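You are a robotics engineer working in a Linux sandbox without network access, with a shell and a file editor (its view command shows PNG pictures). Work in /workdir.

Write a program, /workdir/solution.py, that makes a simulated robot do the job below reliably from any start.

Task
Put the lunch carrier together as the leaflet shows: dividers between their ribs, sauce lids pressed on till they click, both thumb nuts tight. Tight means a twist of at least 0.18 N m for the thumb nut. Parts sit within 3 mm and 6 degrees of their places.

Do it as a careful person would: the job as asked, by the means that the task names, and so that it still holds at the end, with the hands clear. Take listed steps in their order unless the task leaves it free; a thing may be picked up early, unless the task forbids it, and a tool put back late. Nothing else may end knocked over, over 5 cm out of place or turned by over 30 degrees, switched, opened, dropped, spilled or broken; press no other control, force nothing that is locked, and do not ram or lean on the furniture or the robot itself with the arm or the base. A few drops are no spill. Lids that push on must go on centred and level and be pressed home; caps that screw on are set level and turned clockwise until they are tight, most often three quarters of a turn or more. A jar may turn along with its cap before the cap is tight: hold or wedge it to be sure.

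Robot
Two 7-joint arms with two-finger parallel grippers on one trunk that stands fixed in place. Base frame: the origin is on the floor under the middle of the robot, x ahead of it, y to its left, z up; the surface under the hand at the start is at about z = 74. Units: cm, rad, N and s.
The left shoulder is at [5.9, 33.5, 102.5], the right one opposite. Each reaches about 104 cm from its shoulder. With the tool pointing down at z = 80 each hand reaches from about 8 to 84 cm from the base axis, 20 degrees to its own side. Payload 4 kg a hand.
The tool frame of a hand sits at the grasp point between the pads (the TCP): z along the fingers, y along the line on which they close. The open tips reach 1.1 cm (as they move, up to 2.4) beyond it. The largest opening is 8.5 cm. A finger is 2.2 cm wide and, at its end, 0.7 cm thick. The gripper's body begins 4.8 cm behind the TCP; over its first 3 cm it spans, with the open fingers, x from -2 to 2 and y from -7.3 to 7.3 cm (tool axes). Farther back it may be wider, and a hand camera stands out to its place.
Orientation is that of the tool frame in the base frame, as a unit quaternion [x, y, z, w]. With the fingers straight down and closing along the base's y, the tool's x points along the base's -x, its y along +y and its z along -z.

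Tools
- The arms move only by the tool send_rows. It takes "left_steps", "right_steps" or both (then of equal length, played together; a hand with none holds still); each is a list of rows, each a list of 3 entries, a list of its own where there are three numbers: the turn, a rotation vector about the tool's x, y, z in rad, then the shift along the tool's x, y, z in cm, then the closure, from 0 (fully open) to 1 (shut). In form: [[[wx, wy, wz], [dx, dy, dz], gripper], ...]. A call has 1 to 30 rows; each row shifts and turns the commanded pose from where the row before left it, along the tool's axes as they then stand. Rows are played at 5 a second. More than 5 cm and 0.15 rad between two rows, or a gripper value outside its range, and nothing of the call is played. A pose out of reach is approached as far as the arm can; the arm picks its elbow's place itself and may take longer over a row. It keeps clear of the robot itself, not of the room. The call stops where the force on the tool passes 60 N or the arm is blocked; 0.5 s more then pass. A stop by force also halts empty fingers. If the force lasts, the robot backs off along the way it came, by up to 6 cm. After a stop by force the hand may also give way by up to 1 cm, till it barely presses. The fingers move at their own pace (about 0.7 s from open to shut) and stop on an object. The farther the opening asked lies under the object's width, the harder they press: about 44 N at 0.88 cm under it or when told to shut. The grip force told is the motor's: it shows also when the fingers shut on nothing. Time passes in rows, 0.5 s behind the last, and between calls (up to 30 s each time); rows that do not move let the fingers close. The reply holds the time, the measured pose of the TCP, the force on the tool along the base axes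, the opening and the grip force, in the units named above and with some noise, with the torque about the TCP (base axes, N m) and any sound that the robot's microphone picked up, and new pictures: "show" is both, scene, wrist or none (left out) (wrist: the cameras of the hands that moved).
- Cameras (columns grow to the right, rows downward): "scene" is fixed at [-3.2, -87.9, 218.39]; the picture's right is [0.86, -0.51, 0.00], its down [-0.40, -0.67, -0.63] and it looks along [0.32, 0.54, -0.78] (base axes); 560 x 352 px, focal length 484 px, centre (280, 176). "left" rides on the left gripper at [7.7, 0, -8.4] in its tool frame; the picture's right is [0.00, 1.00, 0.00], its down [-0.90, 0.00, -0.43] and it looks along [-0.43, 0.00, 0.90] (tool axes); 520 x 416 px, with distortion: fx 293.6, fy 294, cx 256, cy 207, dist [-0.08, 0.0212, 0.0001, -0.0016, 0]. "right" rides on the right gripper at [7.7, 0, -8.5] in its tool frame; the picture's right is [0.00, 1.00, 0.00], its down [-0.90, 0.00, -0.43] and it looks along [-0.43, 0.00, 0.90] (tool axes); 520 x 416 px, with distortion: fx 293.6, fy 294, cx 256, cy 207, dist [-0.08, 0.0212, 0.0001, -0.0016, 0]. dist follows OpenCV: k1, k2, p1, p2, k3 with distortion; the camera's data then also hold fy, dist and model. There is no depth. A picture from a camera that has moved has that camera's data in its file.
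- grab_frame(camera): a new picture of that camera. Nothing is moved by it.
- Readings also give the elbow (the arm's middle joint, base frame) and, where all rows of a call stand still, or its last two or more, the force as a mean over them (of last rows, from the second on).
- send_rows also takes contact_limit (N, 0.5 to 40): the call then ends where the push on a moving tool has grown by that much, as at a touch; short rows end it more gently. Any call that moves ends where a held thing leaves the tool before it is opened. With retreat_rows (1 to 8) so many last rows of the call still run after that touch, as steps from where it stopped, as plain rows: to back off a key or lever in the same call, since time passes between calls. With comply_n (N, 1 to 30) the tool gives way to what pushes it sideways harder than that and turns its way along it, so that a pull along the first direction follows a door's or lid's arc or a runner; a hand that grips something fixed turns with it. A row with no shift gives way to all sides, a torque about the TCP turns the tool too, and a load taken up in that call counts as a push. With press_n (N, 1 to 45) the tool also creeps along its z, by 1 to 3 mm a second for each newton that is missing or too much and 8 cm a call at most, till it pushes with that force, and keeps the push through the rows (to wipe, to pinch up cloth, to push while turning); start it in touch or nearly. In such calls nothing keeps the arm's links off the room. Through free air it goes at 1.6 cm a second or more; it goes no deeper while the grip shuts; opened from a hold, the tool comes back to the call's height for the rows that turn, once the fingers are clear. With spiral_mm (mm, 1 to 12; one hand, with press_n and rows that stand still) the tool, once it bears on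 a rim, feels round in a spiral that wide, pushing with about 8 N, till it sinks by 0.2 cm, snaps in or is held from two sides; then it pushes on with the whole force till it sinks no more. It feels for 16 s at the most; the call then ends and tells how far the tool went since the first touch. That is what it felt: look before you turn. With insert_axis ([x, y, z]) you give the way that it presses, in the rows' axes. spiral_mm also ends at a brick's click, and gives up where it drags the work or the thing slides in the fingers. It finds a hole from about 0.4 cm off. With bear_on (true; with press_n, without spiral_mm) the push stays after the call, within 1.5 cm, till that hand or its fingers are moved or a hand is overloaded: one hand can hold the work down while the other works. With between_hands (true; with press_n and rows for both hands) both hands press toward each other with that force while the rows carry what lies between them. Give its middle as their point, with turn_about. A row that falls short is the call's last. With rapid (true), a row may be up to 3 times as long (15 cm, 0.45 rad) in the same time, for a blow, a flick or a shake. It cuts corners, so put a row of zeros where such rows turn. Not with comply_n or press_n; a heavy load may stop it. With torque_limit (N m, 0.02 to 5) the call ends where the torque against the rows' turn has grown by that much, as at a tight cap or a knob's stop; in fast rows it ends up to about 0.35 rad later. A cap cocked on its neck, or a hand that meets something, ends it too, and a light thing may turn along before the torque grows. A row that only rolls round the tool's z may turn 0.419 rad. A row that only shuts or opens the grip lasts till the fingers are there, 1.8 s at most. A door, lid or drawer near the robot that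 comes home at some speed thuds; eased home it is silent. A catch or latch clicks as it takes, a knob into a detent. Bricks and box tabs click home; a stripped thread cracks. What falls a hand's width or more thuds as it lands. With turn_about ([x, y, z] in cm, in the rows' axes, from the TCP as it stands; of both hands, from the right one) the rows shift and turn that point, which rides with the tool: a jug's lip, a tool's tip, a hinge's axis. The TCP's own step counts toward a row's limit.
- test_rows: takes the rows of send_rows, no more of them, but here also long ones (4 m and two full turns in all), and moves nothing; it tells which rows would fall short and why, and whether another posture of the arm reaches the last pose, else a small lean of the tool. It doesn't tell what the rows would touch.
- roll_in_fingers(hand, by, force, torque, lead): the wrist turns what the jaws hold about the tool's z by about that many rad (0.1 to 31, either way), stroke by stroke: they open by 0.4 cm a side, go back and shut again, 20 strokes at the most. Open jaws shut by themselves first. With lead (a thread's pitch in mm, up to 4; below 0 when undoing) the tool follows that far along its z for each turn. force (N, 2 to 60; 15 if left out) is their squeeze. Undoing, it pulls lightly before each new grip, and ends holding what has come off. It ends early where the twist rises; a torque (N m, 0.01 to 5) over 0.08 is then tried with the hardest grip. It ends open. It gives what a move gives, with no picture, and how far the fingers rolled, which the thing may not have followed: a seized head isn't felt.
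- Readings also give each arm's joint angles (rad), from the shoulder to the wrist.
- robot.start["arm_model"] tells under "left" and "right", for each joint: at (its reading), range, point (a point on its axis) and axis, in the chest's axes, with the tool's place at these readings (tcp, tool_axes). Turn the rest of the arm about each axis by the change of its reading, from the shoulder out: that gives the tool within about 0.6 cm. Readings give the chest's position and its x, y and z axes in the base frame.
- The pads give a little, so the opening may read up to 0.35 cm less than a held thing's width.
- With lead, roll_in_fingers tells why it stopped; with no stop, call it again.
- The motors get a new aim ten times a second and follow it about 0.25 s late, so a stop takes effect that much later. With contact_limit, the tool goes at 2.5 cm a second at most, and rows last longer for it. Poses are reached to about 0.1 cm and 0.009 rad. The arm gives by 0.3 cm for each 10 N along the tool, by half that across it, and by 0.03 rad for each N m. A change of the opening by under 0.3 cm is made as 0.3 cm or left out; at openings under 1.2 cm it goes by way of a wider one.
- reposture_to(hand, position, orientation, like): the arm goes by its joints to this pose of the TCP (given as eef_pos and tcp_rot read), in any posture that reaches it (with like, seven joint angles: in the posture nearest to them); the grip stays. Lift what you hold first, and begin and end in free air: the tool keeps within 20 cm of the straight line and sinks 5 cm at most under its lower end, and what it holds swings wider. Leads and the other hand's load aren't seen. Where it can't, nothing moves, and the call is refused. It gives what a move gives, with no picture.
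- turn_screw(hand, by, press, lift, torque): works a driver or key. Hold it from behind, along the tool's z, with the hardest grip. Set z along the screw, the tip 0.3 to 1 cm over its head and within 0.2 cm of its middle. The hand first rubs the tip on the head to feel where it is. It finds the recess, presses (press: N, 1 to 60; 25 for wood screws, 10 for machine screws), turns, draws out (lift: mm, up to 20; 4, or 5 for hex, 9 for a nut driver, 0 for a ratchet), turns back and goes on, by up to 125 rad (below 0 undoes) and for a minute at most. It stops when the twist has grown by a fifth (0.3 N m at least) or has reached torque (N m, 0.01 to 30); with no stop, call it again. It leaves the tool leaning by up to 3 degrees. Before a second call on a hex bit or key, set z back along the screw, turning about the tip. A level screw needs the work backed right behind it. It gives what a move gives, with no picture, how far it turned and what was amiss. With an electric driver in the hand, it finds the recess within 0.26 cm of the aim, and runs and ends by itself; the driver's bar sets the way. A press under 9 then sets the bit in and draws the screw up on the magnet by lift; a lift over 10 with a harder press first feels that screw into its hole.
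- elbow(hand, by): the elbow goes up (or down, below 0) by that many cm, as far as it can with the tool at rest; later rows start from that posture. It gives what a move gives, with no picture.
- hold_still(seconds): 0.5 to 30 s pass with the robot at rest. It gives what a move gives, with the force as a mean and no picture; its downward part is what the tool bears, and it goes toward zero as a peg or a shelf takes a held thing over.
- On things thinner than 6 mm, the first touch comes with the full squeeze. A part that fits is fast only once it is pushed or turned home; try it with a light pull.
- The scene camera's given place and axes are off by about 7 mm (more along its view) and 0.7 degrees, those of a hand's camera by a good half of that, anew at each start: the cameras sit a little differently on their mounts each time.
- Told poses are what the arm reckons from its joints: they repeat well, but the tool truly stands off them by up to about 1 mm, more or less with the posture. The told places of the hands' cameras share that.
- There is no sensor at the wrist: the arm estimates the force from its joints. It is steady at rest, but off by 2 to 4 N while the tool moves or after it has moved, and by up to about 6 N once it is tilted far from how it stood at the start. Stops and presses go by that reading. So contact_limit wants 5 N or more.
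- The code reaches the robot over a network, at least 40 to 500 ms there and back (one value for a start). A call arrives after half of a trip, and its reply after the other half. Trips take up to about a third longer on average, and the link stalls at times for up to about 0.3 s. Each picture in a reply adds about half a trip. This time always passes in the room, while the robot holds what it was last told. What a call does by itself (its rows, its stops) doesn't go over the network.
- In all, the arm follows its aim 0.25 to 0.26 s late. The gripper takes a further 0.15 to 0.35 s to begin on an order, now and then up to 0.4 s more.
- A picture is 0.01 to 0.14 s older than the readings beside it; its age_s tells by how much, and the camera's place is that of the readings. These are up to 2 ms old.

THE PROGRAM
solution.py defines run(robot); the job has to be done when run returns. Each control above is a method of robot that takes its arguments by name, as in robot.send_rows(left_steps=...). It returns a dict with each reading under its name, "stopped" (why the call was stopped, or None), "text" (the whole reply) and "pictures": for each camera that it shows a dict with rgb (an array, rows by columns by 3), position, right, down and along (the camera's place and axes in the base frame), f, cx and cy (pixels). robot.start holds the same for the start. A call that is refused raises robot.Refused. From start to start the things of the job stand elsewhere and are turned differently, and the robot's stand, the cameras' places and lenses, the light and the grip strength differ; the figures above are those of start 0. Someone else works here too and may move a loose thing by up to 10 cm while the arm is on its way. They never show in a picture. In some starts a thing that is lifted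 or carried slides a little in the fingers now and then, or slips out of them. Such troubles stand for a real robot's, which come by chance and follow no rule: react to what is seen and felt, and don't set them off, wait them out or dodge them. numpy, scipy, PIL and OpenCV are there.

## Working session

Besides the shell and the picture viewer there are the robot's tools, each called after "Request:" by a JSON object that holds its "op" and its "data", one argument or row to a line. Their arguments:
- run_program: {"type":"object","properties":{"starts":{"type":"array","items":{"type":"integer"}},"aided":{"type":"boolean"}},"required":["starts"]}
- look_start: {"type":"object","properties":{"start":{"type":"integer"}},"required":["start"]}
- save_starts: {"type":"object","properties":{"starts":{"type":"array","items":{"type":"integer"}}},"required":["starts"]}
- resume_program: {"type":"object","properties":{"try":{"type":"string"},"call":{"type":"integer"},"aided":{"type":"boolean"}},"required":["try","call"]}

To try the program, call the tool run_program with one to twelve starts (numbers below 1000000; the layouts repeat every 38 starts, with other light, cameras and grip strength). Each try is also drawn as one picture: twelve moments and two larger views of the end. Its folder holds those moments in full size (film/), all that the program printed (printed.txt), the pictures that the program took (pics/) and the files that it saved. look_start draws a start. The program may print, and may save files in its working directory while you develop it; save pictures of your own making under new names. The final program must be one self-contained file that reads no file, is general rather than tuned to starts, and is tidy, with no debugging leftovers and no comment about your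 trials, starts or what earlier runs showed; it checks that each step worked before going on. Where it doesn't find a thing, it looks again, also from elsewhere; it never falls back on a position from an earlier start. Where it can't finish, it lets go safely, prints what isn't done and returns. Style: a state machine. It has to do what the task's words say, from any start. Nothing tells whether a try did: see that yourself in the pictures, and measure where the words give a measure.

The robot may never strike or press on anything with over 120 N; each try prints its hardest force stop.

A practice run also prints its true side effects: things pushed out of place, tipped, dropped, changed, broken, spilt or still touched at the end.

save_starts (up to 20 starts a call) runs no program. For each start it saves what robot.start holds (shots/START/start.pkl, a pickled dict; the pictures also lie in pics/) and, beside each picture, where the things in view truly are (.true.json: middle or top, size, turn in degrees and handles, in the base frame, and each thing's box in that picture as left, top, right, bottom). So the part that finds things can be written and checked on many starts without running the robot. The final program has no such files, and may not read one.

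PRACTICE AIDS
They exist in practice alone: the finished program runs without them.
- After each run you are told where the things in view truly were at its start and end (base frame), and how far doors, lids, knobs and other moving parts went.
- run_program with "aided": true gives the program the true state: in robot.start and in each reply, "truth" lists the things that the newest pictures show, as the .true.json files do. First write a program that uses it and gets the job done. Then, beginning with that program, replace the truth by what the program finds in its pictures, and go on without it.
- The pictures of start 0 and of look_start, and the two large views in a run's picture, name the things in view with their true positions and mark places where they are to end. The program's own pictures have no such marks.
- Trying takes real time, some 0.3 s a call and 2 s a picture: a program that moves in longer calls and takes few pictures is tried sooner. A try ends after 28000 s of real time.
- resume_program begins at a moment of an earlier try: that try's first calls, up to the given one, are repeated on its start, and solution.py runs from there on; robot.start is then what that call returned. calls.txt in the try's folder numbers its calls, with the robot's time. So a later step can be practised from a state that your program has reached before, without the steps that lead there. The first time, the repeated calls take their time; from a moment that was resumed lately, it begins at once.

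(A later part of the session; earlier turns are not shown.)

```bash
cd /workdir && cat src/e_find.py
```

```text
# ---------------------------------------------------------------- finding parts

class Stack:
    """The edges of several views, carried onto level planes in a box of space and averaged there.

    An edge that truly lies in one of the planes lands on the same spot from all views.
    """
    CELL, LAYER = 0.25, 0.4

    def __init__(self, views, low, high):
        self.low = np.array(low, float)
        size = np.ceil(np.subtract(high, low)[:2]).astype(int)
        heights = np.arange(low[2], high[2] + self.LAYER, self.LAYER)
        x, y = np.meshgrid(*(start + 0.375 + np.arange(count) for start, count in zip(low, size)), indexing="ij")
        self.field = np.zeros((len(heights), *(4 * size), 2), np.float32)
        for layer, z in zip(self.field, heights):
            points, count = np.stack([x, y, 0 * x + z], -1), 0.5
            for view in views:
                seen = view.shows(points.reshape(-1, 3)).reshape(x.shape)
                if seen.any():
                    pixel = view.project(points)
                    flow = [unit(view.project(points + 0.01 * axis) - pixel) for axis in (X, Y)]
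                    seen, pixel, along_x, along_y = (cv2.resize(a.astype(np.float32), None, fx=4, fy=4)
                                                     for a in (seen, pixel, *flow))
                    layer += self.carried(sample(view.field(1.5), pixel), along_x, along_y) * seen[..., None]
                    count = count + seen[..., None]
            layer /= count

    @staticmethod
    def carried(field, along_x, along_y):
        """Doubled edge normals of the picture as doubled normals in the plane."""
        power, angle = cv2.cartToPolar(field[..., 0], field[..., 1])
        cos, sin = np.cos(angle / 2), np.sin(angle / 2)
        x, y = (along[..., 0] * cos + along[..., 1] * sin for along in (along_x, along_y))
        return np.stack([x * x - y * y, 2 * x * y], -1) * (np.minimum(power, 1) / (x * x + y * y + 1e-6))[..., None]

    def peaks(self, shape, turns, floors, count):
        """The likeliest poses of a shape that has one of the turns and rests on one of the floors."""
        margin, (layers, rows, columns, _) = 40, self.field.shape
        padded = np.pad(np.moveaxis(self.field, 3, 0), ((0, 0), (0, 0), (margin, margin), (margin, margin)))
        best, choice, poses = np.full((rows, columns), -1, np.float32), np.zeros((rows, columns), int), []
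        for turn in turns:
            point, _, visible = outline(shape, turn.T @ UP * 200)
            point, tangent = point @ turn.T, shape.tangent @ turn.T
            usable = np.flatnonzero(visible & (np.abs(tangent[:, 2]) < 0.75) & (np.linalg.norm(point, axis=1) < 9.5))
            usable = usable[::len(usable) // 70 + 1]
            normals = -doubled(unit(tangent[usable, :2])).astype(np.float32)
            for floor in floors:
                T = pose(UP * (floor - shape.lowest(turn)), turn)
                cells = np.rint((point[usable] + UP * (T[2, 3] - self.low[2])) / (self.CELL, self.CELL, self.LAYER))
                score = np.zeros((rows, columns), np.float32)
                for (i, j, k), (a, b) in zip(cells.astype(int) + (margin, margin, 0), normals):
                    window = padded[:, min(max(k, 0), layers - 1), i:i + rows, j:j + columns]
                    score += a * window[0] + b * window[1]
                score /= len(usable) + 4
                choice[score > best] = len(poses)
                best = np.maximum(best, score)
                poses.append(T)
        tops = np.argwhere(best == cv2.dilate(best, np.ones((11, 11), np.uint8)))
        tops = sorted(tops, key=lambda cell: -best[tuple(cell)])[:count]
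        self.scores = [best[tuple(cell)] for cell in tops]  #dbg
        return [moved(poses[choice[i, j]], (self.low[0] + i * self.CELL, self.low[1] + j * self.CELL, 0)) for i, j in tops]


def colour_of(views, shape, T, others=()):
    """The Lab colour of the skin where the views meet it most squarely, clear of reflections."""
    points, outward = apply(T, shape.skin), unit(shape.skin - shape.box.mean(0)) @ T[:3, :3].T
    colours, facing = [np.array([[50.0, 0.0, 0.0]])], [[-1.0]]
    for view in views:
        seen = view.shows(points, [(shape, T), *others])
        colours.append(sample(view.lab, view.project(points)[None])[0][seen])
        facing.append((unit(view.place[:3, 3] - points) * outward).sum(1)[seen])
    facing = np.hstack(facing)
    return np.median(np.vstack(colours)[facing >= np.percentile(facing, 70)], axis=0)


def hue(colour):
    return math.atan2(colour[2], colour[1]) / DEG


def colour_suits(kind, colour):
    chroma = math.hypot(*colour[1:])
    if kind == "divider":
        return chroma > 20 and 94 < hue(colour) < 160
    if kind in ("cup", "cap"):
        return chroma > 30 and 30 < hue(colour) < 98
    return kind != "nut" or (colour[0] < 40 and chroma < 14)


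def polish(views, shape, T, others):
    """A fit from a rough pose."""
    near = [view for view in views if view.shows(apply(T, shape.skin)).any()]
    starts = [moved(T, turn=UP * angle * DEG) for angle in (-3, 0, 3)]
    T = search(near, shape, starts, grid((0.4, 0.4, 0.6), 0.2), 1.5, others)
    return Fit(near, shape, T, (1, 1, 0.15, 0.1), others, widths=(4, 3, 2, 1.5, 1.2))


ROUND = ("lid", "cup", "cap", "nut")


def spins(kind, step):
    """The turns about its own axis that a part of this kind can be told apart by."""
    return [np.eye(3)] if kind in ROUND else [rot(UP * angle * DEG) for angle in np.arange(0, 180, step)]


def attitudes(kind):
    """All the ways a fallen part may lie."""
    if kind in ("divider", "bar"):
        return [spin @ rot(Y * pitch * DEG) @ rot(X * roll * DEG) for spin in spins(kind, 5)
                for pitch in (-20, -8, 0, 8, 20) for roll in (-90, -65, -35, 0, 35, 65, 90, 180)]
    leans = [(lean * DEG, math.ceil(1 + 24 * math.sin(lean * DEG))) for lean in range(0, 181, 15)]
    return [rot(heading(2 * math.pi * k / count) * lean) for lean, count in leans for k in range(count)]


# ---------------------------------------------------------------- what is known of the table

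STOCK = dict(frame=1, pot=3, lid=3, bar=1, divider=2, cup=2, cap=2, nut=2)
TABLE, BOARD = 74.0, 0.8
AREA = np.array([(36.0, -52.0, TABLE), (92.0, 78.0, TABLE + 7)])


class Part:
    def __init__(self, kind, T, tint=None):
        self.kind, self.shape, self.T, self.tint = kind, SHAPES[kind], T, tint
        self.colour, self.built, self.lost = None, False, False

    @property
    def middle(self):
        return apply(self.T, self.shape.box.mean(0))

    @property
    def bottom(self):
        return self.T[2, 3] + self.shape.lowest(self.T[:3, :3])

    def __str__(self):
        return f"{self.colour} {self.kind}" if self.colour else self.kind


class Scene:
    """The parts with their poses, and where the table is flat."""

    def __init__(self):
        self.parts, self.rough, self.hull, self.back = [], None, None, AREA[1, 0]

    def of(self, kind):
        return [part for part in self.parts if part.kind == kind]

    def near(self, T, *without):
        return [(p.shape, p.T) for p in self.parts if p not in without and not p.lost and apart(p.T, T) < 22]

    def obstacles(self, *without):
        return Obstacles([(p.shape, p.T) for p in self.parts if p not in without], self.back)

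    def candidates(self, views, poses, kind, count, *without):
        """New parts of this kind at some of the rough poses, with their support, the best first."""
        found, known = [], [p for p in self.parts if p not in without and not p.lost]
        for T in poses:
            part, others = Part(kind, T), self.near(T, *without)
            if len(found) < count and not any(self.same_place(part, other) for other in known) \
                    and colour_suits(kind, colour_of(views, part.shape, T, others)):
                if kind == "pot" and tilt_of(T) > 0:
                    starts = [T @ pose(matrix=spin) for spin in spins(kind, 4)]
                    T = search(views, part.shape, starts, grid((0.3, 0.3, 0.3), 0.3), 2.0, others, ["ear"])
                fit = polish(views, part.shape, T, others)
                found.append((fit.support(), Part(kind, fit.T, colour_of(views, part.shape, fit.T, others))))
        found.sort(key=lambda entry: -entry[0])
        log("    candidates", kind, [f"{s:.2f} {desc(p.T)}" for s, p in found[:4]])  #dbg
        return [(support, part) for support, part in found if colour_suits(kind, part.tint)
                and not any(self.same_place(part, other) for other in known)]

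    @staticmethod
    def same_place(part, other):
        if other.kind in ("pot", "frame") and part.kind in ("divider", "cup", "cap", "nut"):
            return False
        offset = part.middle - other.middle
        return math.hypot(*offset[:2]) < 1.6 and abs(offset[2]) < (1.2 if other.built else 3)

    def take_stock(self, views, kinds, least):
        """Finds the parts of these kinds anew, all over the table."""
        self.parts, stack = [], Stack(views, *AREA)
        for kind in kinds:
            poses = stack.peaks(SHAPES[kind], spins(kind, 4), (TABLE, TABLE + BOARD), 40)
            for support, part in self.candidates(views, poses, kind, STOCK[kind] + 2):
                if support > least and len(self.of(kind)) < STOCK[kind] \
                        and not any(self.same_place(part, other) for other in self.parts):
                    self.parts.append(part)
        power = np.linalg.norm(stack.field[:3], axis=3).max(0)
        self.rough = (power > 0.38).astype(np.uint8)

    def missing(self):
        return [kind for kind, count in STOCK.items() if len(self.of(kind)) < count]

    def settle_stock(self):
        """Names the parts by their colours, and takes the ground among them for the work."""
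        *pale, red = sorted(self.of("pot"), key=lambda part: part.tint[1])
        blue, white = sorted(pale, key=lambda part: part.tint[0] + part.tint[2])
        blue.colour, white.colour, red.colour = "blue", "white", "red"
        for kind in ("cup", "cap"):
            orange, yellow = sorted(self.of(kind), key=lambda part: hue(part.tint))
            orange.colour, yellow.colour = "orange", "yellow"
        self.hull = cv2.convexHull(np.float32([part.T[:2, 3] for part in self.parts]))
        self.back = max(apply(part.T, part.shape.balls)[:, 0].max() for part in self.parts) + 2
        for part in self.parts:
            if part.kind in ROUND or part.kind == "frame":
                i, j = self.cells(part.T[:3, 3])
                cv2.circle(self.rough, (int(j), int(i)), int((part.shape.box[1, 0] + 1.4) / Stack.CELL), 0, -1)
        _, labels, stats, _ = cv2.connectedComponentsWithStats(self.rough)
        self.rough[np.hypot(stats[:, 2], stats[:, 3])[labels] * Stack.CELL < 7] = 0

    @staticmethod
    def cells(points):
        return np.rint((points - AREA[0])[..., :2] / Stack.CELL).astype(int).T

    def flat_spots(self, shape, yaws):
        """Poses at which the shape would stand on flat ground, each with its room from any step."""
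        room = cv2.distanceTransform(1 - self.rough, cv2.DIST_L2, 5) * Stack.CELL
        foot = shape.balls[shape.balls[:, 2] < 1.7]
        for x, y in itertools.product(*(np.arange(low + 9, high - 9) for low, high in AREA.T[:2])):
            centre = room[tuple(self.cells(np.array([x, y, 0])))]
            if centre > shape.box[1, 1] and cv2.pointPolygonTest(self.hull, (x, y), True) > -1:
                for T in (level(x, y, TABLE, yaw) for yaw in yaws):
                    if room[tuple(self.cells(apply(T, foot)))].min() > 0.5:
                        yield T, centre

    def refit(self, part, views, reach, spread, *without):
        """Fits a part near where it is thought to be, and moves it there if the pictures bear that out."""
        others = self.near(part.T, part, *without)
        angles = [0] if part.kind in ROUND else np.arange(-3, 3.1, 1.5) * reach * DEG
        starts = [moved(part.T, turn=UP * angle) for angle in angles]
        T = search(views, part.shape, starts, grid((reach, reach, 0), reach / 8), 1.5, others)
        fit = Fit(views, part.shape, T, spread, others, prior=part.T)
        log("  refit", part, desc(fit.T), "moved", (fit.T - part.T)[:3, 3], "sup", fit.support(), len(fit.trust), fit.doubt[:3])  #dbg
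        show(views, part.shape, fit.T, others)  #dbg
        if fit.support() > SEEN:
            part.T, part.lost = fit.T, False
        return fit

    def carry_along(self, before, after, *without):
        """Moves all that is built as one of its parts has moved on the table."""
        change = level(*after[:2, 3], 0, yaw_of(after)) @ inv(level(*before[:2, 3], 0, yaw_of(before)))
        for part in self.parts:
            if part.built and part not in without:
                part.T = change @ part.T

    def review(self, views, *without):
        """Notes which of the loose parts in view are no longer at their places, and looks for them."""
        gone = []
        for part in self.parts:
            if not (part.built or part in without):
                others = self.near(part.T, part, *without)
                skin = apply(part.T, part.shape.skin)
                clear = [view for view in views if view.shows(skin, others).mean() > 0.85]
                if clear and Fit(clear, part.shape, part.T, (0.3, 0.3, 0.03, 0.03), others).support() < SEEN:
                    gone.append(part)
        for part in gone:
            log("  gone", part, desc(part.T))  #dbg
            part.lost = True
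        for part in gone:
            self.locate(part, views, 14, False, *without)

    def locate(self, part, views, reach, fallen, *without):
        """Searches for a loose part round where it last was.  True if it is found."""
        low, high = part.T[:3, 3] - reach - 6, part.T[:3, 3] + reach + 6
        stack = Stack(views, (*low[:2], TABLE), (*high[:2], TABLE + (26 if fallen else 7)))
        poses = stack.peaks(part.shape, spins(part.kind, 4), (TABLE, TABLE + BOARD), 12)
        found = self.candidates(views, poses, part.kind, 3, part, *without)
        if fallen:
            top = max((p for p in self.parts if p.built and p.kind in ("pot", "lid")), key=lambda p: p.T[2, 3], default=None)
            floors = {TABLE, TABLE + BOARD, *(top.T[2, 3] + np.array([POT_FLOOR, top.shape.box[1, 2]]) if top else ())}
            poses = stack.peaks(part.shape, attitudes(part.kind), sorted(floors), 12)
            found += self.candidates(views, poses, part.kind, 5, part, *without)
        for support, new in sorted(found, key=lambda entry: -entry[0]):
            alike = min(self.of(part.kind), key=lambda p: np.linalg.norm((p.tint - new.tint) * (0.3, 1, 1)))
            if support > FOUND and (alike is part or not part.colour):
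                part.T, part.lost = new.T, False
                log("  located", part, desc(part.T), support)  #dbg
                show(views, part.shape, part.T, self.near(part.T, part, *without))  #dbg
                return True
        return False

    def locate_carrier(self, views, *without):
        """Searches for the carrier by its topmost round part, then for its rods.  True if it is found."""
        frame = self.of("frame")[0]
        top = max((p for p in self.parts if p.built and p.kind in ("frame", "pot", "lid")), key=lambda p: p.T[2, 3])
        stack = Stack(views, top.T[:3, 3] - (20, 20, 0), top.T[:3, 3] + (20, 20, 6))
        best, best_support = None, FOUND
        for T in stack.peaks(top.shape, spins(top.kind, 4), [top.T[2, 3]], 3):
            fit = polish(views, top.shape, T, [])
            if fit.support() > best_support and abs(fit.T[2, 3] - top.T[2, 3]) < 0.4:
                best, best_support = fit.T, fit.support()
        if best is None:
            return False
        before = frame.T
        self.carry_along(before, level(*best[:2, 3], 0, yaw_of(before)))
        before = frame.T
        starts = [moved(before, turn=UP * angle * DEG) for angle in np.arange(-90, 90, 1.5)]
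        others = [(p.shape, p.T) for p in self.parts if p.built and p is not frame]
        self.carry_along(before, search(views, frame.shape, starts, grid((0.2, 0.2, 0), 0.1), 1.5, others))
        log("  carrier", desc(frame.T))  #dbg
        return True
```

```bash
cd /workdir && cat src/f_arm.py src/g_plan.py
```

```text
# ---------------------------------------------------------------- the hand's bulk

DOWN = np.diag([-1.0, 1.0, -1.0])
FULL_GAP = 8.5


def tool_pose(position, yaw, lean=0.0):
    """A tool pointing down, its camera toward the robot at yaw 0.  A lean raises the camera."""
    return pose(position, rot(UP * yaw) @ DOWN @ rot(Y * lean))


def hand_boxes(gap):
    """Lower and upper corners of boxes in the tool frame that enclose one half (y > 0) of the hand."""
    tip, half = tip_reach(gap), gap / 2
    spans = np.array([
        (-1.1, 1.1, half, half + 0.7, tip - 3.75, tip),
        (-0.8, 0.8, half, half + 1.35, tip - 3.75, tip - 0.6),
        (-1.4, 1.4, half, half + 2.5, tip - 5.4, tip - 3.4),
        (-2.0, 2.0, half, half + 3.2, -4.8, tip - 4.9),
        (-2.0, 2.0, -1.0, max(6.4, half + 3.1), -9.0, -4.6),
        (-3.2, 3.2, -1.0, 4.3, -10.0, -7.4),
        (6.3, 9.6, -1.0, 1.2, -11.7, -8.55),
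        (5.8, 6.6, -1.0, 0.5, -13.0, -10.4),
        (4.8, 5.8, -1.0, 0.5, -13.0, -10.7),
        (3.4, 4.8, -1.0, 0.5, -13.0, -11.15),
        (-5.35, -3.4, -1.0, 1.6, -12.1, -8.3),
        (3.5, 6.9, -1.0, 4.5, -16.5, -14.15)])
    return spans[:, 0::2], spans[:, 1::2]


def box_distance(points, low, high):
    beyond = np.maximum(low - points, points - high)
    return np.linalg.norm(np.maximum(beyond, 0), axis=-1) + np.minimum(beyond.max(-1), 0)


def box_corners(low, high):
    return np.array([np.where(pick, high, low) for pick in np.ndindex(2, 2, 2)]).reshape(-1, 3)


class Obstacles:
    """The parts as clouds of small balls, the table, and the leaflet that leans behind them."""

    def __init__(self, items, back):
        self.balls = np.vstack([apply(T, shape.balls) for shape, T in items] + [np.zeros((0, 3))])
        self.radii = np.hstack([shape.radii for shape, _ in items] + [np.zeros(0)])
        self.back = back

    def with_hand(self, tools, gap):
        """Adds the other hand in each of these poses."""
        corners = box_corners(*hand_boxes(gap))
        points = np.vstack([corners, corners * (1, -1, 1), np.outer(np.arange(-35, -10, 2.5), UP)])
        radii = np.where(np.arange(len(points)) < 2 * len(corners), 0.3, 4.7)
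        self.balls = np.vstack([self.balls, *(apply(tool, points) for tool in tools)])
        self.radii = np.hstack([self.radii, *(radii for _ in tools)])
        return self

    def clearance(self, tool, gap, load=None):
        """The least distance of the hand, and of a (shape, pose in the hand) load, from anything."""
        low, high = hand_boxes(gap)
        corners = box_corners(low, high)
        corners = apply(tool, np.vstack([corners, corners * (1, -1, 1)]))
        least = (self.back + 0.35 * (corners[:, 2] - TABLE) - corners[:, 0]).min()
        least = min(least, corners[:, 2].min() - TABLE + 1.0)
        near = np.linalg.norm(self.balls[:, :2] - tool[:2, 3], axis=1) < 22
        if near.any():
            local, radii = apply(inv(tool), self.balls[near]), self.radii[near]
            folded = np.column_stack([local[:, 0], np.abs(local[:, 1]), local[:, 2]])
            radial = np.linalg.norm(local[:, :2], axis=1)
            distance = box_distance(folded[:, None], low, high).min(1)
            for radius, z in ((3.6, -10.0), (4.7, -14.2)):
                distance = np.minimum(distance, np.maximum(radial - radius, local[:, 2] - z))
            if load:
                distance = np.minimum(distance, box_distance(apply(inv(load[1]), local), *load[0].box))
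            least = min(least, (distance - radii).min())
        return float(least)


# ---------------------------------------------------------------- moving an arm

class Setback(Exception):
    """A step did not go as it should."""


class Arm:
    """One arm: its latest readings, where it can go, and straight moves made of rows."""
    STRETCH, WRIST = 73.0, 31.0

    def __init__(self, robot, name):
        self.robot, self.name, self.side = robot, name, 1 if name == "left" else -1
        chest = pose(robot.start["chest position"], np.transpose(robot.start["chest axes"]))
        self.shoulder = apply(chest, (5.9, 33.5 * self.side, 0.0))
        self.camera = Camera(robot.start["pictures"][name])
        self.parking = tool_pose((40, 46 * self.side, 106), self.side * 60 * DEG)
        self.asked, self.heard = FULL_GAP, ""
        self.read(robot.start)

    def read(self, reply):
        self.reply, self.stopped = reply, reply.get("stopped")
        turn = Rotation.from_quat(reply[self.name + "_tcp_rot"]).as_matrix()
        self.tool = pose(reply[self.name + "_eef_pos"], turn)
        self.gap = max(0.0, reply[self.name + "_finger_gap"])
        self.force = np.array(reply[self.name + "_wrist_force"])
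        self.torque = np.array(reply[self.name + "_ft_torque"])
        self.heard += str(reply.get("heard") or "")

    def span(self, T):
        """From the shoulder to the wrist."""
        return T[:3, 3] - self.WRIST * T[:3, 2] - self.shoulder

    def azimuth(self, T):
        span = self.span(T)
        return math.atan2(span[1], span[0])

    def attitude(self, T):
        """The tool's swing away from straight down, and its yaw as the last joint counts it."""
        axis = np.cross(-UP, T[:3, 2])
        swing = unit(axis) * math.atan2(np.linalg.norm(axis), -T[2, 2])
        middle = self.azimuth(T) + self.side * 165 * DEG
        return swing, middle + wrap(yaw_of(rot(-swing) @ T[:3, :3] @ DOWN) - middle)

    def reaches(self, T, spare=0.0):
        span, wound = self.span(T), self.side * (self.attitude(T)[1] - self.azimuth(T))
        length = np.linalg.norm(span)
        if not (30 < length < self.STRETCH - spare and 8 * DEG < wound < 320 * DEG):
            return False
        bend = math.acos((length ** 2 + 31.4 ** 2 - 42.1 ** 2) / (2 * 31.4 * length))
        rise = math.asin(span[2] / length) - 0.8 * bend
        forearm = heading(self.azimuth(T)) * math.cos(rise) + UP * math.sin(rise)
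        return forearm @ T[:3, 2] > math.cos(112 * DEG)

    def drawn_in(self, T):
        """T, brought toward the shoulder at the same height if it lies too far out."""
        span = self.span(T)
        excess = np.linalg.norm(span[:2]) - math.sqrt(max((self.STRETCH - 0.3) ** 2 - span[2] ** 2, 400))
        return moved(T, -heading(self.azimuth(T)) * max(excess, 0.0))

    def between(self, A, B, shares):
        """Poses on the way from A to B that keep the last joint inside its range."""
        (swing_a, yaw_a), (swing_b, yaw_b) = self.attitude(A), self.attitude(B)
        return [pose(A[:3, 3] + s * (B - A)[:3, 3],
                     rot(swing_a + s * (swing_b - swing_a)) @ rot(UP * (yaw_a + s * (yaw_b - yaw_a))) @ DOWN)
                for s in shares]

    def effort(self, A, B, shift, turn):
        """How many steps of the given size lead from A to B."""
        (swing_a, yaw_a), (swing_b, yaw_b) = self.attitude(A), self.attitude(B)
        angle = math.hypot(np.linalg.norm(swing_b - swing_a), yaw_b - yaw_a)
        return max(np.linalg.norm((B - A)[:3, 3]) / shift, angle / turn)

    def rows(self, targets, pace):
        """Rows from the present pose through the targets, easing in and out of each."""
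        rows, start = [], self.tool
        for target in targets:
            effort = self.effort(start, target, pace, 0.125)
            steps = np.ones(max(1, math.ceil(effort)))
            if effort * pace > 3:
                steps = np.hstack([0.25, 0.6, steps[1:], 0.6, 0.25])
            poses = [start] + self.between(start, target, np.cumsum(steps) / steps.sum())
            for A, B in zip(poses, poses[1:]):
                step = inv(A) @ B
                rows.append([rotvec(step).tolist(), step[:3, 3].tolist(), self.closure])
            start = target
        return rows

    def rest(self, count=1):
        return [[[0.0] * 3, [0.0] * 3, self.closure]] * count

    def roll(self, angle, step):
        """Rows that turn the tool about its own axis."""
        count = max(1, math.ceil(abs(angle) / step))
        return [[[0.0, 0.0, angle / count], [0.0] * 3, self.closure]] * count

    def regrip(self, opening, angle, advance=0.0):
        """Rows that open the fingers, turn and advance the tool along its own axis and shut them again."""
        self.asked = opening
        rows = self.rest() + self.roll(angle, 0.33) + [[[0.0] * 3, [0.0, 0.0, advance], self.closure]]
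        self.asked = 0.0
        return rows + self.rest()

    def send(self, rows, show=None, **options):
        """Plays the rows.  True if nothing stopped them."""
        for first in range(0, len(rows), 30):
            if show and first + 30 >= len(rows):
                options["show"] = show
            self.read(self.robot.send_rows(**{self.name + "_steps": rows[first:first + 30]}, **options))
            if "left the tool" in (self.stopped or ""):
                raise Setback("it slipped out of the fingers")
            if self.stopped:
                break
        return not self.stopped

    def is_at(self, T):
        return np.linalg.norm((self.tool - T)[:3, 3]) < 0.8 and np.linalg.norm(rotvec(inv(self.tool) @ T)) < 0.06

    def move(self, *targets, pace=4.5):
        """A move through free air."""
        for _ in range(2):
            if not self.send(self.rows(targets, pace)):
                raise Setback(f"the {self.name} hand met something on its way")
            if self.is_at(targets[-1]):
                return
            log("  short", (self.tool - targets[-1])[:3, 3], self.reply["text"][:300])  #dbg
            targets = targets[-1:]
            if np.linalg.norm((self.tool - targets[0])[:3, 3]) > 3:
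                break
        raise Setback(f"the {self.name} arm fell short")

    def feel(self, target, limit=7, pace=0.5):
        """A slow move that ends at a touch.  True if it got through."""
        for _ in range(4):
            before = self.tool
            if self.send(self.rows([target], pace), contact_limit=limit):
                return True
            if np.linalg.norm((self.tool - before)[:3, 3]) < 0.2:
                break
        return False

    def settle(self, target, tolerance=0.04):
        """Goes to the target and corrects what friction in the joints leaves over.  False at a touch."""
        for _ in range(5):
            error = (self.tool - target)[:3, 3]
            if math.hypot(*error[:2]) < tolerance and abs(error[2]) < 0.15 \
                    and np.linalg.norm(rotvec(inv(self.tool) @ target)) < 0.006:
                break
            if not self.feel(moved(target, 0.25 * error * (np.linalg.norm(error) < 0.3)), 10):
                return False
        return True

    def unwind(self, T):
        """Goes to T in the plain posture: elbow up, and the last joint as `attitude` counts it."""
        wound = self.side * (self.attitude(T)[1] - self.azimuth(T))
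        like = [-self.side * self.azimuth(T) - 0.1, 0.3, -0.4, 1.6, 0.1, 1.3, math.pi - wound]
        try:
            self.read(self.robot.reposture_to(hand=self.name, position=T[:3, 3].tolist(), like=like,
                                              orientation=Rotation.from_matrix(T[:3, :3]).as_quat().tolist()))
        except self.robot.Refused as refusal:  #dbg
            log("REFUSED", refusal)  #dbg
        except self.robot.Refused:
            pass
        self.move(T)

    @property
    def closure(self):
        return float(np.clip(1 - self.asked / FULL_GAP, 0, 1))

    def grip(self, gap):
        self.asked = gap
        self.send(self.rest(2))

    @property
    def holding(self):
        return self.gap > self.asked + 0.13 and self.reply[self.name + "_grasp_force"] > 4

    def look(self):
        """A picture from where the hand stands."""
        self.send(self.rest(), show="wrist")
        view = view_of(self.camera, self.reply["pictures"][self.name], self.tool[:3, 3], self.gap)
        self.tool = view.tool
        record(self, view)  #dbg
        return view


# ---------------------------------------------------------------- grips, seats and ways

class Grip:
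    """How a kind of part is held: its width there, the openings before and after, and the
    places (x, y, z, yaw) of the finger tips on it, the preferred ones first."""

    def __init__(self, width, opening, release, places, squeeze=0.0, over_floor=False):
        self.width, self.opening, self.release, self.places = width, opening, release, places
        self.squeeze, self.over_floor = squeeze, over_floor

    def grasps(self):
        """Poses of the tool in the part's frame, each with a cost."""
        for lean in (0, -5, 5, -10, 10, -15, 15, -22, 22):
            lift = 1.1 * abs(math.sin(lean * DEG)) * self.over_floor
            for k, (x, y, z, yaw) in enumerate(self.places):
                tool = tool_pose((x, y, z + lift), yaw * DEG, lean * DEG) @ level(z=-tip_reach(self.width))
                yield tool, abs(lean) / 4 + 0.3 * k


def on_wall(angle, yaw):
    return (*(5.15 * heading((90 + angle) * DEG))[:2], 3.3, angle + yaw)


GRIPS = dict(
    frame=Grip(0.76, 3.0, 2.8, [(ROD_X, 0, 15.8, 90), (ROD_X, 0, 15.8, -90)]),
    pot=Grip(0.4, 2.6, 1.4, [on_wall(angle, yaw) for angle in (0, 20, -20) for yaw in (0, 180)]),
    divider=Grip(0.29, 1.8, 1.3, [(-1.5, 0, z, 0) for z in (1.4, 1.8, 2.2)]),
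    lid=Grip(1.97, 3.8, 2.9, [(0, 0, 0.5, 0)], over_floor=True),
    cup=Grip(0.7, 1.9, 1.4, [(0, 1.63, 0.8, 0), (0, 1.63, 0.8, 180)], over_floor=True),
    cap=Grip(4.15, 5.8, 4.7, [(0.3, 0, 0.3, 0), (-0.3, 0, 0.3, 0)], squeeze=3.6, over_floor=True),
    bar=Grip(1.52, 3.6, 2.6, [(0, 0, 2.8, 0)]),
    nut=Grip(2.45, 4.4, 3.4, [(0, 0, 0.4, 0)], over_floor=True))


def turns(kind):
    """The turns about its own axis that leave a part of this kind as it is."""
    return [level(yaw=angle * DEG) for angle in range(0, 360, 15 if kind in ROUND else 180)]


class Seat:
    """Where a part is to be let go: on a base part, or on the table if there is none.

    The part first meets its base `entry` cm higher up.  At a loose seat it is left to drop the rest.
    A part that is screwed on is turned by `swing` to either side.
    """

    def __init__(self, base, offset, entry, cost=0.0, loose=False, swing=0.0):
        self.base, self.offset, self.entry, self.cost, self.loose, self.swing = base, offset, entry, cost, loose, swing

    @property
    def goal(self):
        if self.base is None:
            return self.offset
        height = self.offset[2, 3] + self.entry
        return level(*apply(self.base.T, UP * height) - UP * height, yaw_of(self.base.T)) @ self.offset


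def best_end(arm, obstacles, kind, seats, grasp, gap, start, least=0.1):
    """Cost, seat and turn for the best way to have the part at one of the seats with this grasp."""
    best = None
    for seat, turn in itertools.product(seats, turns(kind)):
        T = seat.goal @ turn
        rise = max(seat.entry + 2, TABLE + ROD_TOP + 1.5 - T[2, 3] if seat.base else 0)
        cost = seat.cost + 0.3 * arm.effort(start, T @ grasp, 100, 1.0)
        tools = [T @ level(yaw=angle) @ grasp for angle in {-seat.swing, 0.0, seat.swing}]
        if (best and cost > best[0]) or not all(map(arm.reaches, [*tools, T @ level(z=rise) @ grasp])):
            continue
        tools += [T @ level(z=h) @ grasp for h in (0.7, 1.5, 3, 5, 7.5, 10, 13)]
        room = min(obstacles.clearance(tool, gap) for tool in tools)
        cost += 0.5 / min(max(room, 0.1), 2.0) + 30 * max(0.1 - room, 0)
        if room > least and (best is None or cost < best[0]):
            best = cost, seat, turn
    return best


class Task:
    """Taking one part to one of its seats, with the arm and the grasp that suit best."""

    def __init__(self, scene, arms, part, seats):
        self.part, self.seats, self.grip = part, seats, GRIPS[part.kind]
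        self.cost, self.arm, self.grasp = math.inf, None, None
        self.gripped, self.held, self.seat, self.turn, self.misses = None, None, None, None, 0
        obstacles, lying = scene.obstacles(part), [Seat(None, part.T, 2.0)]
        for (grasp, cost), arm in itertools.product(self.grip.grasps(), arms):
            cost += 0.05 * np.linalg.norm(part.T[:2, 3] - arm.shoulder[:2])
            if cost > self.cost or (part.kind == "nut" and seats[0].base and grasp[2, 2] > -0.999):
                continue
            pick = best_end(arm, obstacles, part.kind, lying, grasp, self.grip.opening, arm.parking)
            drop = pick and best_end(arm, obstacles, part.kind, seats, grasp, self.grip.release,
                                     part.T @ pick[2] @ grasp)
            if drop and cost + pick[0] + drop[0] < self.cost:
                self.cost, self.arm, self.grasp = cost + pick[0] + drop[0], arm, pick[2] @ grasp

    @property
    def load(self):
        return self.part.shape, self.held

    def tool_at(self, height):
        """The tool's pose when the held part is this high over its seat."""
        return self.seat.goal @ self.turn @ level(z=height) @ inv(self.held)

    def height(self):
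        """How high the held part is over its seat."""
        return (inv(self.seat.goal) @ self.arm.tool @ self.held)[2, 3]


def brace(arm, obstacles, nut):
    """The leaning pose in which the arm can hold a nut with the most room round the hand."""
    best = (0.2, None)
    for yaw, lean in itertools.product(range(0, 360, 15), (-35, -25, 25, 35)):
        tool = tool_pose(nut.T[:3, 3] + UP, yaw * DEG, lean * DEG) @ level(z=1.1 - tip_reach(GRIPS["nut"].width))
        if arm.reaches(tool, 0.5) and arm.reaches(raised(tool, 5)):
            room = min(min(each.clearance(raised(tool, h), 4.0) for h in (0, 2.5, 5)) * weight for each, weight in obstacles)
            best = max(best, (room, tool), key=lambda entry: entry[0])
    log("  brace", best[0], best[1] is not None and desc(best[1] @ pose(matrix=DOWN)))  #dbg
    if best[1] is None:
        raise Setback("the other hand cannot hold the carrier")
    return best[1]


def hang(tool, load):
    """How far the finger tips or the load reach below the TCP."""
    if load is None:
        return 2.5
    return max(2.5, tool[2, 3] - apply(tool @ load[1], load[0].balls)[:, 2].min())


def flight(arm, obstacles, start, target, load, floor):
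    """The two ends of the lowest clear level way from over the start to over the target."""
    lowest = max(start[2, 3], target[2, 3], floor + max(hang(start, load), hang(target, load)))
    for height in np.arange(lowest, lowest + 40):
        A, B = (arm.drawn_in(raised(T, height - T[2, 3])) for T in (start, target))
        way = arm.between(A, B, np.linspace(0, 1, math.ceil(arm.effort(A, B, 1.5, 0.15)) + 2))
        if all(obstacles.clearance(T, max(arm.gap, arm.asked), load) > 1.2 for T in way):
            return A, B
    raise Setback("there is no clear way")


def plumb(arm, T, over):
    """A stop between T and a pose over it that keeps the way upright as long as the arm reaches."""
    heights = [h for h in np.arange(over[2, 3] - T[2, 3], 0, -0.5) if arm.reaches(raised(T, h))]
    return [raised(T, heights[0])] if heights and apart(T, over) > 0.2 else []


def way(arm, obstacles, start, target, load, floor):
    """The stops on the way to the target: up, across and down."""
    A, B = flight(arm, obstacles, start, target, load, floor)
    stops = [start, *plumb(arm, start, A), A, B, *plumb(arm, target, B)]
    return [T for before, T in zip(stops, stops[1:])
            if min(arm.effort(before, T, 0.3, 0.02), arm.effort(T, target, 0.3, 0.02)) > 1] + [target]


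def low_way(scene, arm, part, target, load):
    """The stops for carrying a part to the carrier: low and round other things, and up only beside it."""
    obstacles, carrier, best = scene.obstacles(part), scene.of("frame")[0].T, None
    floor, radius = TABLE + 4, 9.5 + part.shape.box[1, 0]
    if apart(part.T, carrier) > radius:
        for angle in np.arange(-105, 106, 21) * DEG:
            foot = level(*(carrier[:3, 3] + radius * heading(angle))[:2], floor)
            foot = moved(target, foot[:3, 3] - (target @ load[1])[:3, 3])
            if arm.reaches(foot) and arm.reaches(raised(foot, target[2, 3] - foot[2, 3])):
                end = flight(arm, obstacles, arm.tool, foot, load, floor)[1]
                cost = end[2, 3] + 0.2 * apart(arm.tool, foot)
                if best is None or cost < best[0]:
                    best = cost, end
    if best is None or best[1][2, 3] > target[2, 3] - 3:
        return way(arm, obstacles, arm.tool, target, load, floor)
    return way(arm, obstacles, arm.tool, best[1], load, floor) + way(arm, obstacles, best[1], target, load, floor)


def vantage(scene, arm, part, over, task=None):
    """A pose near the given one from which the camera learns the most about a part."""
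    carried = [task.part] if task else []
    obstacles, others = scene.obstacles(*carried), scene.near(part.T, part, *carried)
    gap = max(arm.gap, arm.asked)

    def knowledge(tool):
        spot = Viewpoint(arm.camera, tool, gap, [(task.part.shape, tool @ task.held)] if task else [])
        J = Trace(spot, part.shape, part.T, others).motion(part.T[:3, 3] + UP * part.shape.box[1, 2])
        return J.T @ J

    known, best = knowledge(over) + np.diag([1, 1, 100, 1e4, 1e4, 10]), None
    clear = max(0.0, TABLE + ROD_TOP + 1.5 + hang(over, task and task.load) - over[2, 3]) * part.built
    for x, y, z in itertools.product((-6, -3, 0, 3, 6), (-8, -4, 0, 4, 8), (0.5, 3.5)):
        tool = arm.drawn_in(raised(over, clear + z) @ level(x, y))
        if arm.reaches(tool) and obstacles.clearance(tool, gap, task and task.load) > 1.2:
            doubt = np.diag(np.linalg.inv(known + knowledge(tool)))
            cost = (doubt @ (1, 1, 0.3, 0, 0, 40 * (part.kind not in ROUND))) * (1 + math.hypot(x, y) / 30)
            if best is None or cost < best[0]:
                best = cost, tool
    return best[1] if best else arm.drawn_in(raised(over, clear + 3))
```

```bash
cd /workdir && sed -n 1,300p src/h_job.py
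```

```text
# ---------------------------------------------------------------- the job

LEAFLET = [("pot", "blue"), ("divider", None), ("lid", None), ("pot", "white"), ("divider", None), ("lid", None),
           ("pot", "red"), ("cup", "yellow"), ("cup", "orange"), ("cap", "yellow"), ("cap", "orange"),
           ("lid", None), ("bar", None), ("nut", None), ("nut", None)]
TIER, LID_SINK, CAP_SINK, BAR_PLATE = 5.78, 1.34, 0.52, 0.37
SITE_YAW = -45 * DEG
PITCH, FREE_THREAD, SLACK, SWING, TIGHT = 0.125, 0.7, 0.06, 50 * DEG, 0.3
PATIENCE = 8


class Job:
    """The state machine.  Each state is a method that returns the next state, or None at the end."""

    def __init__(self, robot):
        self.robot, self.scene = robot, Scene()
        self.arms = [Arm(robot, name) for name in HANDS]
        self.done, self.task, self.site, self.turning = [], None, None, None
        self.setbacks, self.tightened = 0, 0

    def run(self, state):
        while state:
            log("STATE", state.__name__, self.task and self.task.part, max(arm.reply["time_s"] for arm in self.arms))  #dbg
            checkpoint(self, state.__name__)  #dbg
            try:
                state = state()
            except (Setback, self.robot.Refused) as setback:
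                self.setbacks += 1
                print(f"Setback with the {self.task.part if self.task else 'carrier'}: {setback}")
                log("SETBACK", setback)  #dbg
                state = None if state == self.give_up else self.recover if self.setbacks < PATIENCE else self.give_up

    # ------------------------------------------------------------ helpers

    @property
    def frame(self):
        return self.scene.of("frame")[0]

    def latest(self, kind, colour=None):
        return [part for part in self.done if part.kind == kind and colour in (None, part.colour)][-1]

    def seats(self, kind, colour):
        """The seats of the next part, as the leaflet shows it."""
        count = sum(part.kind == kind for part in self.done)
        if kind == "pot":
            z = FRAME_FLOOR + count * TIER
            return [Seat(self.frame, level(z=z), ROD_TOP - z - EAR_TOP + 0.2)]
        pot, top = self.latest("pot"), FRAME_FLOOR + 3 * TIER
        if kind == "divider":
            leaning = [level(z=RIB_TOP - 0.2) @ pose(matrix=rot(X * roll * DEG)) @ level(z=-1.4) for roll in (-4.5, 4.5)]
            return [Seat(pot, level(z=POT_FLOOR), RIB_TOP - POT_FLOOR), *(Seat(pot, T, 1.6, 3.0, True) for T in leaning)]
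        if kind == "lid":
            return [Seat(pot, level(z=POT_TOP - LID_SINK), 1.4)]
        if kind == "cup":
            return [Seat(pot, level(RING_X * (2 * count - 1), 0, POT_FLOOR), 0.5)]
        if kind == "cap":
            return [Seat(self.latest("cup", colour), level(z=CUP_TOP - CAP_SINK), 0.6)]
        if kind == "bar":
            return [Seat(self.frame, level(z=top), ROD_TOP - top + 0.1)]
        z = top + BAR_PLATE + SLACK
        return [Seat(self.frame, level(ROD_X * (2 * count - 1), 0, z), ROD_TOP - z, swing=SWING)]

    def spare_seats(self, part, arm):
        """Flat places clear of the other things and near the arm, the best first."""
        others = [other for other in self.scene.parts if other is not part]
        balls = np.vstack([apply(other.T, other.shape.balls[::4])[:, :2] for other in others])
        spots, size = [], part.shape.box[1, 0]
        for T, flat in self.scene.flat_spots(part.shape, [0] if part.kind in ROUND else np.arange(4) * 45 * DEG):
            foot = apply(T, part.shape.balls[::6])[:, None, :2]
            room = min(np.linalg.norm(foot - balls, axis=2).min(), np.linalg.norm(T[:2, 3] - balls, axis=1).min(),
                       apart(T, self.site) - 9 - size)
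            if room > 1.5 and all(apart(T, other.T) > other.shape.box[1, 1] for other in others):
                reach = np.linalg.norm(T[:2, 3] - arm.shoulder[:2])
                spots.append((0.3 * max(reach, 58) + 0.05 * apart(T, part.T) - min(room, 5) - min(flat - size, 2), T))
        spots.sort(key=lambda spot: spot[0])
        chosen = []
        for _, T in spots:
            if len(chosen) < 12 and all(apart(T, other.goal) > 4 for other in chosen):
                chosen.append(Seat(None, T, BOARD + 0.6))
        return chosen

    def choose_site(self):
        """A flat place for the carrier that both arms reach well, with little in the way."""
        def cost(spot):
            T, flat = spot
            reach = max(np.linalg.norm(T[:2, 3] - arm.shoulder[:2]) for arm in self.arms)
            return max(reach, 62) - 0.5 * min(flat, 11) + sum(1.5 + (p.kind != "cup") * 8 for p in self.in_the_way(T))
        spots = list(self.scene.flat_spots(self.frame.shape, [SITE_YAW]))
        return min(spots, key=cost)[0] if spots else self.frame.T

    def in_the_way(self, site):
        return [part for part in self.scene.parts if part is not self.frame and apart(part.T, site) < 16
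                and box_distance(apply(inv(site), apply(part.T, part.shape.balls)), *self.frame.shape.box).min() < 0.8]

    def travel(self, arm, target, floor=TABLE + 7.5):
        """Takes the empty hand to the target, with the other arm out of the way."""
        for other in self.arms:
            if other is not arm and not other.is_at(other.parking):
                other.move(*way(other, self.scene.obstacles(), other.tool, other.parking, None, TABLE + 7.5))
        arm.move(*way(arm, self.scene.obstacles(), arm.tool, target, None, floor))

    def look_holding(self, task):
        """A picture with the part in the hand, from which its place between the fingers is renewed."""
        arm, part = task.arm, task.part
        view = arm.look()
        if not arm.holding:
            raise Setback("it is not in the fingers")
        part.T = view.tool @ task.held
        others = self.scene.near(part.T, part)
        if part.kind == "divider":
            held = find_held_divider(view, task.gripped, others)
        else:
            held = find_held(view, part.kind, task.gripped, others)
        if held is None:
            raise Setback("it has moved in the fingers")
        log("  held", part, (held - task.held)[:3, 3], rotvec(held @ inv(task.held)) / DEG, arm.gap)  #dbg
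        if np.abs(apply(held, part.shape.box) - apply(task.gripped, part.shape.box)).max() > 0.25:
            task.gripped = held
        part.T, task.held = view.tool @ held, held
        view.load = [(part.shape, part.T)]
        return view

    def fit_base(self, base, views, reach, *without):
        """Renews the pose of a built part, and of the whole carrier if that has moved.  True if it is seen."""
        if base.kind == "cup" and not self.fit_base(self.latest("pot"), views, reach, *without):
            return False
        before = base.T
        fit = self.scene.refit(base, views, reach, (1, 0.15, 0.006, 0.1), *without)
        if fit.support() <= SEEN or any(map(fit.lacks, RODS)):
            log("  rods", [fit.support(rod) for rod in RODS])  #dbg
            base.T = before
            return False
        if base.kind != "cup" and (apart(base.T, before) > 0.2 or abs(wrap(yaw_of(base.T) - yaw_of(before))) > 1.5 * DEG):
            self.scene.carry_along(before, base.T, base)
        return True

    def look_round(self, arm, centre, radius, height, task=None):
        """Pictures of a place from several sides."""
        views = []
        for turn in (60, 150, 240):
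            yaw = arm.azimuth(tool_pose(centre, 0)) + arm.side * turn * DEG
            tool = arm.drawn_in(tool_pose((*(centre - radius * heading(yaw))[:2], height), yaw))
            obstacles = self.scene.obstacles(*([task.part] if task else []))
            if arm.reaches(tool) and obstacles.clearance(tool, FULL_GAP, task and task.load) > 1.2:
                if task:
                    arm.move(*way(arm, obstacles, arm.tool, tool, task.load, TABLE + 7.5))
                else:
                    self.travel(arm, tool)
                views.append(self.look_holding(task) if task else arm.look())
        return views

    def back_out(self, arm, height):
        arm.move(arm.drawn_in(raised(arm.tool, height)), pace=2)

    def sits(self, part, seat):
        """True if a part of the carrier is at the seat, as far as the pictures can tell."""
        error = inv(seat.goal) @ part.T
        offset = apply(error, part.shape.box.mean(0)) - part.shape.box.mean(0)
        offset[0] *= part.kind != "divider"  # the ribs hide its ends, and the pot's wall leaves it no room that way
        turned = 0 if part.kind in ROUND else abs(wrap(yaw_of(error), math.pi))
        log("  rel", offset, "tilt", tilt_of(error) / DEG, "yaw", turned / DEG)  #dbg
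        if seat.base is None:
            return part is self.frame and np.linalg.norm(offset) < 1.5 and turned < 10 * DEG and tilt_of(error) < 1.5 * DEG
        return np.linalg.norm(offset) < 0.4 and max(tilt_of(error), turned) < 6 * DEG

    def accept(self, part, seat):
        if part.kind in ROUND:
            part.T = level(*part.T[:3, 3], yaw_of(seat.goal))
        part.built, self.setbacks = True, 0
        if seat.base:
            self.done.append(part)

    def free_hands(self):
        """Opens the hands that are at the nuts and lifts them off."""
        for arm in sorted(self.arms, key=lambda arm: arm is not self.turning):
            if apart(arm.tool, self.frame.T) < 10 and arm.tool[2, 3] < TABLE + ROD_TOP + 5:
                arm.grip(GRIPS["nut"].opening)
                self.back_out(arm, 6)

    # ------------------------------------------------------------ states

    def survey(self):
        """Looks over the table, tunes the cameras and finds all parts."""
        scene, views = self.scene, {arm: [] for arm in self.arms}
        for arm in self.arms:
            arm.grip(FULL_GAP)
            arm.move(arm.drawn_in(raised(arm.tool, max(0.0, 106 - arm.tool[2, 3]))))
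            arm.unwind(arm.parking)
        for forward, outward in ((0, 0), (-8, 10), (5, -8)):
            for arm in self.arms:
                for x, y, yaw, lean in ((60, 35, 35, -3), (62, 29, 105, 3), (61, 31, 200, 12), (64, 24, 280, 3), (60, 9, 300, 0)):
                    tool = arm.drawn_in(tool_pose((x + forward, 10 + (y + outward) * arm.side, 101), arm.side * yaw * DEG, lean * DEG))
                    if arm.reaches(tool):
                        arm.move(tool)
                        views[arm].append(arm.look())
                arm.move(arm.parking)
            fingers = {arm: finger_view(views[arm]) for arm in self.arms}
            for arm in self.arms:
                calibrate_on_fingers(fingers[arm])
            for kinds, least in ((("frame", "pot", "lid"), 0.25), (STOCK, FOUND)):
                scene.take_stock(sum(views.values(), []), kinds, least)
                for arm in self.arms:
                    calibrate_on_parts(fingers[arm], views[arm], [(part.shape, part.T) for part in scene.parts])
                    log("mount", arm.camera.mount[:3, 3] - MOUNT[:3, 3], rotvec(arm.camera.mount @ inv(MOUNT)) / DEG)  #dbg
            if not scene.missing():
                scene.settle_stock()
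                self.site = self.choose_site()
                log("site", desc(self.site), [f"{p} {desc(p.T)}" for p in scene.parts])  #dbg
                return self.choose
        print("Not found:", ", ".join(scene.missing()))
        return self.give_up

    def choose(self):
        """Decides which part is to be moved next, by which arm and how."""
        scene, frame = self.scene, self.frame
        if len(self.done) == len(LEAFLET):
            return self.steady if self.tightened < 3 else self.finish
        if frame.built:
            kind, colour = LEAFLET[len(self.done)]
            parts = [part for part in scene.of(kind) if part.colour == colour and not part.built]
            seats = self.seats(kind, colour)
        elif self.in_the_way(self.site):
            parts, seats = self.in_the_way(self.site)[:1], None
        else:
            parts, seats = [frame], [Seat(None, self.site, BOARD + 0.6)]
        tasks = [Task(scene, self.arms, part, seats) for part in parts if seats]
        if not any(task.arm for task in tasks):
            tasks = [self.relay(part, seats) for part in parts]
        task = min(filter(None, tasks), key=lambda task: task.cost, default=None)
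        if task is None:
            raise Setback(f"there is no way to take the {parts[0]} there")
        self.task = task
        log("== ", task.part, task.arm.name, task.cost, desc(task.grasp @ pose(matrix=DOWN)), "to", desc(task.seats[0].goal))  #dbg
        return self.fetch

    def relay(self, part, seats):
        """A task that puts the part on a free place, from which it can be taken on to the seats."""
        for arm in sorted(self.arms, key=lambda arm: np.linalg.norm(self.site[:2, 3] - arm.shoulder[:2])):
            for spare in self.spare_seats(part, arm):
                task, lying = Task(self.scene, self.arms, part, [spare]), part.T
                part.T = spare.goal
                onward = task.arm and (not seats or Task(self.scene, [arm], part, seats).arm)
                part.T = lying
                if onward:
                    return task
        return None

    def fetch(self):
        """Goes to the part and makes sure of where it lies."""
        arm, part = self.task.arm, self.task.part
        planned, tool = part.T, part.T @ self.task.grasp
        arm.asked = FULL_GAP
        over = arm.drawn_in(raised(tool, 6 if part.kind == "frame" else 8))
        self.travel(arm, vantage(self.scene, arm, part, raised(over, 2)))
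        views = [arm.look()]
        self.scene.review(views, part)
        if self.scene.refit(part, views, 1.0, (1, 0.3, 0.03, 0.1)).support() > SEEN:
            self.travel(arm, over)
            views.append(arm.look())
            fit = self.scene.refit(part, views, 0.6, (1, 0.3, 0.05, 0.1))
            if fit.support() > FOUND and Fit(views[1:], part.shape, part.T, (0.1, 0.1, 0.01, 0.01)).support() > SEEN:
                if tilt_of(part.T) < 3.5 * DEG:
                    part.T = level(*part.T[:3, 3], yaw_of(part.T))
                same = apart(part.T, planned) < 1 and np.linalg.norm(rotvec(part.T @ inv(planned))) < 7 * DEG
                return self.grasp if same else self.choose
        part.lost = True
        if self.scene.locate(part, views[-1:], 12, False):
            return self.choose
        raise Setback("it is not where it was")

    def grasp(self):
        """Takes hold of the part and lifts it clear."""
        task = self.task
        arm, part, tool = task.arm, task.part, task.part.T @ task.grasp
        before = part.T @ level(z=min(3.5, part.shape.box[1, 2] + 0.8)) @ task.grasp
        if part.kind == "frame":
            before = raised(tool, 4.6)
        arm.asked = task.grip.opening
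        arm.move(before, pace=2.5)
        arm.settle(before, 0.1)
        view, others = arm.look(), self.scene.near(part.T, part)
        fit = Fit([view], part.shape, part.T, (0.15, 0.1, 0.02, 0.02), others)
        log("  last look", (fit.T - part.T)[:3, 3], fit.support(), len(fit.trust))  #dbg
        if len(fit.trust) > 20 and fit.support() < 0.25:
            raise Setback("it has been moved")
        if not arm.feel(tool, 8, 0.8) and np.linalg.norm((arm.tool - tool)[:3, 3]) > 0.35:
            raise Setback("the fingers met something")
        arm.grip(task.grip.squeeze)
        log("  at grasp", (arm.tool - tool)[:3, 3], "gap", arm.gap, arm.reply[arm.name + "_grasp_force"])  #dbg
        if not arm.holding or abs(arm.gap - task.grip.width) > 0.5:
            raise Setback("the fingers did not close on it")
        task.held = inv(arm.tool) @ part.T
        task.held[1, 3] = inv(task.grasp)[1, 3]
        task.gripped, arm.heard = task.held, ""
        self.back_out(arm, 2.3 if part.kind == "frame" else 3.5)
        self.look_holding(task)
        return self.carry
```

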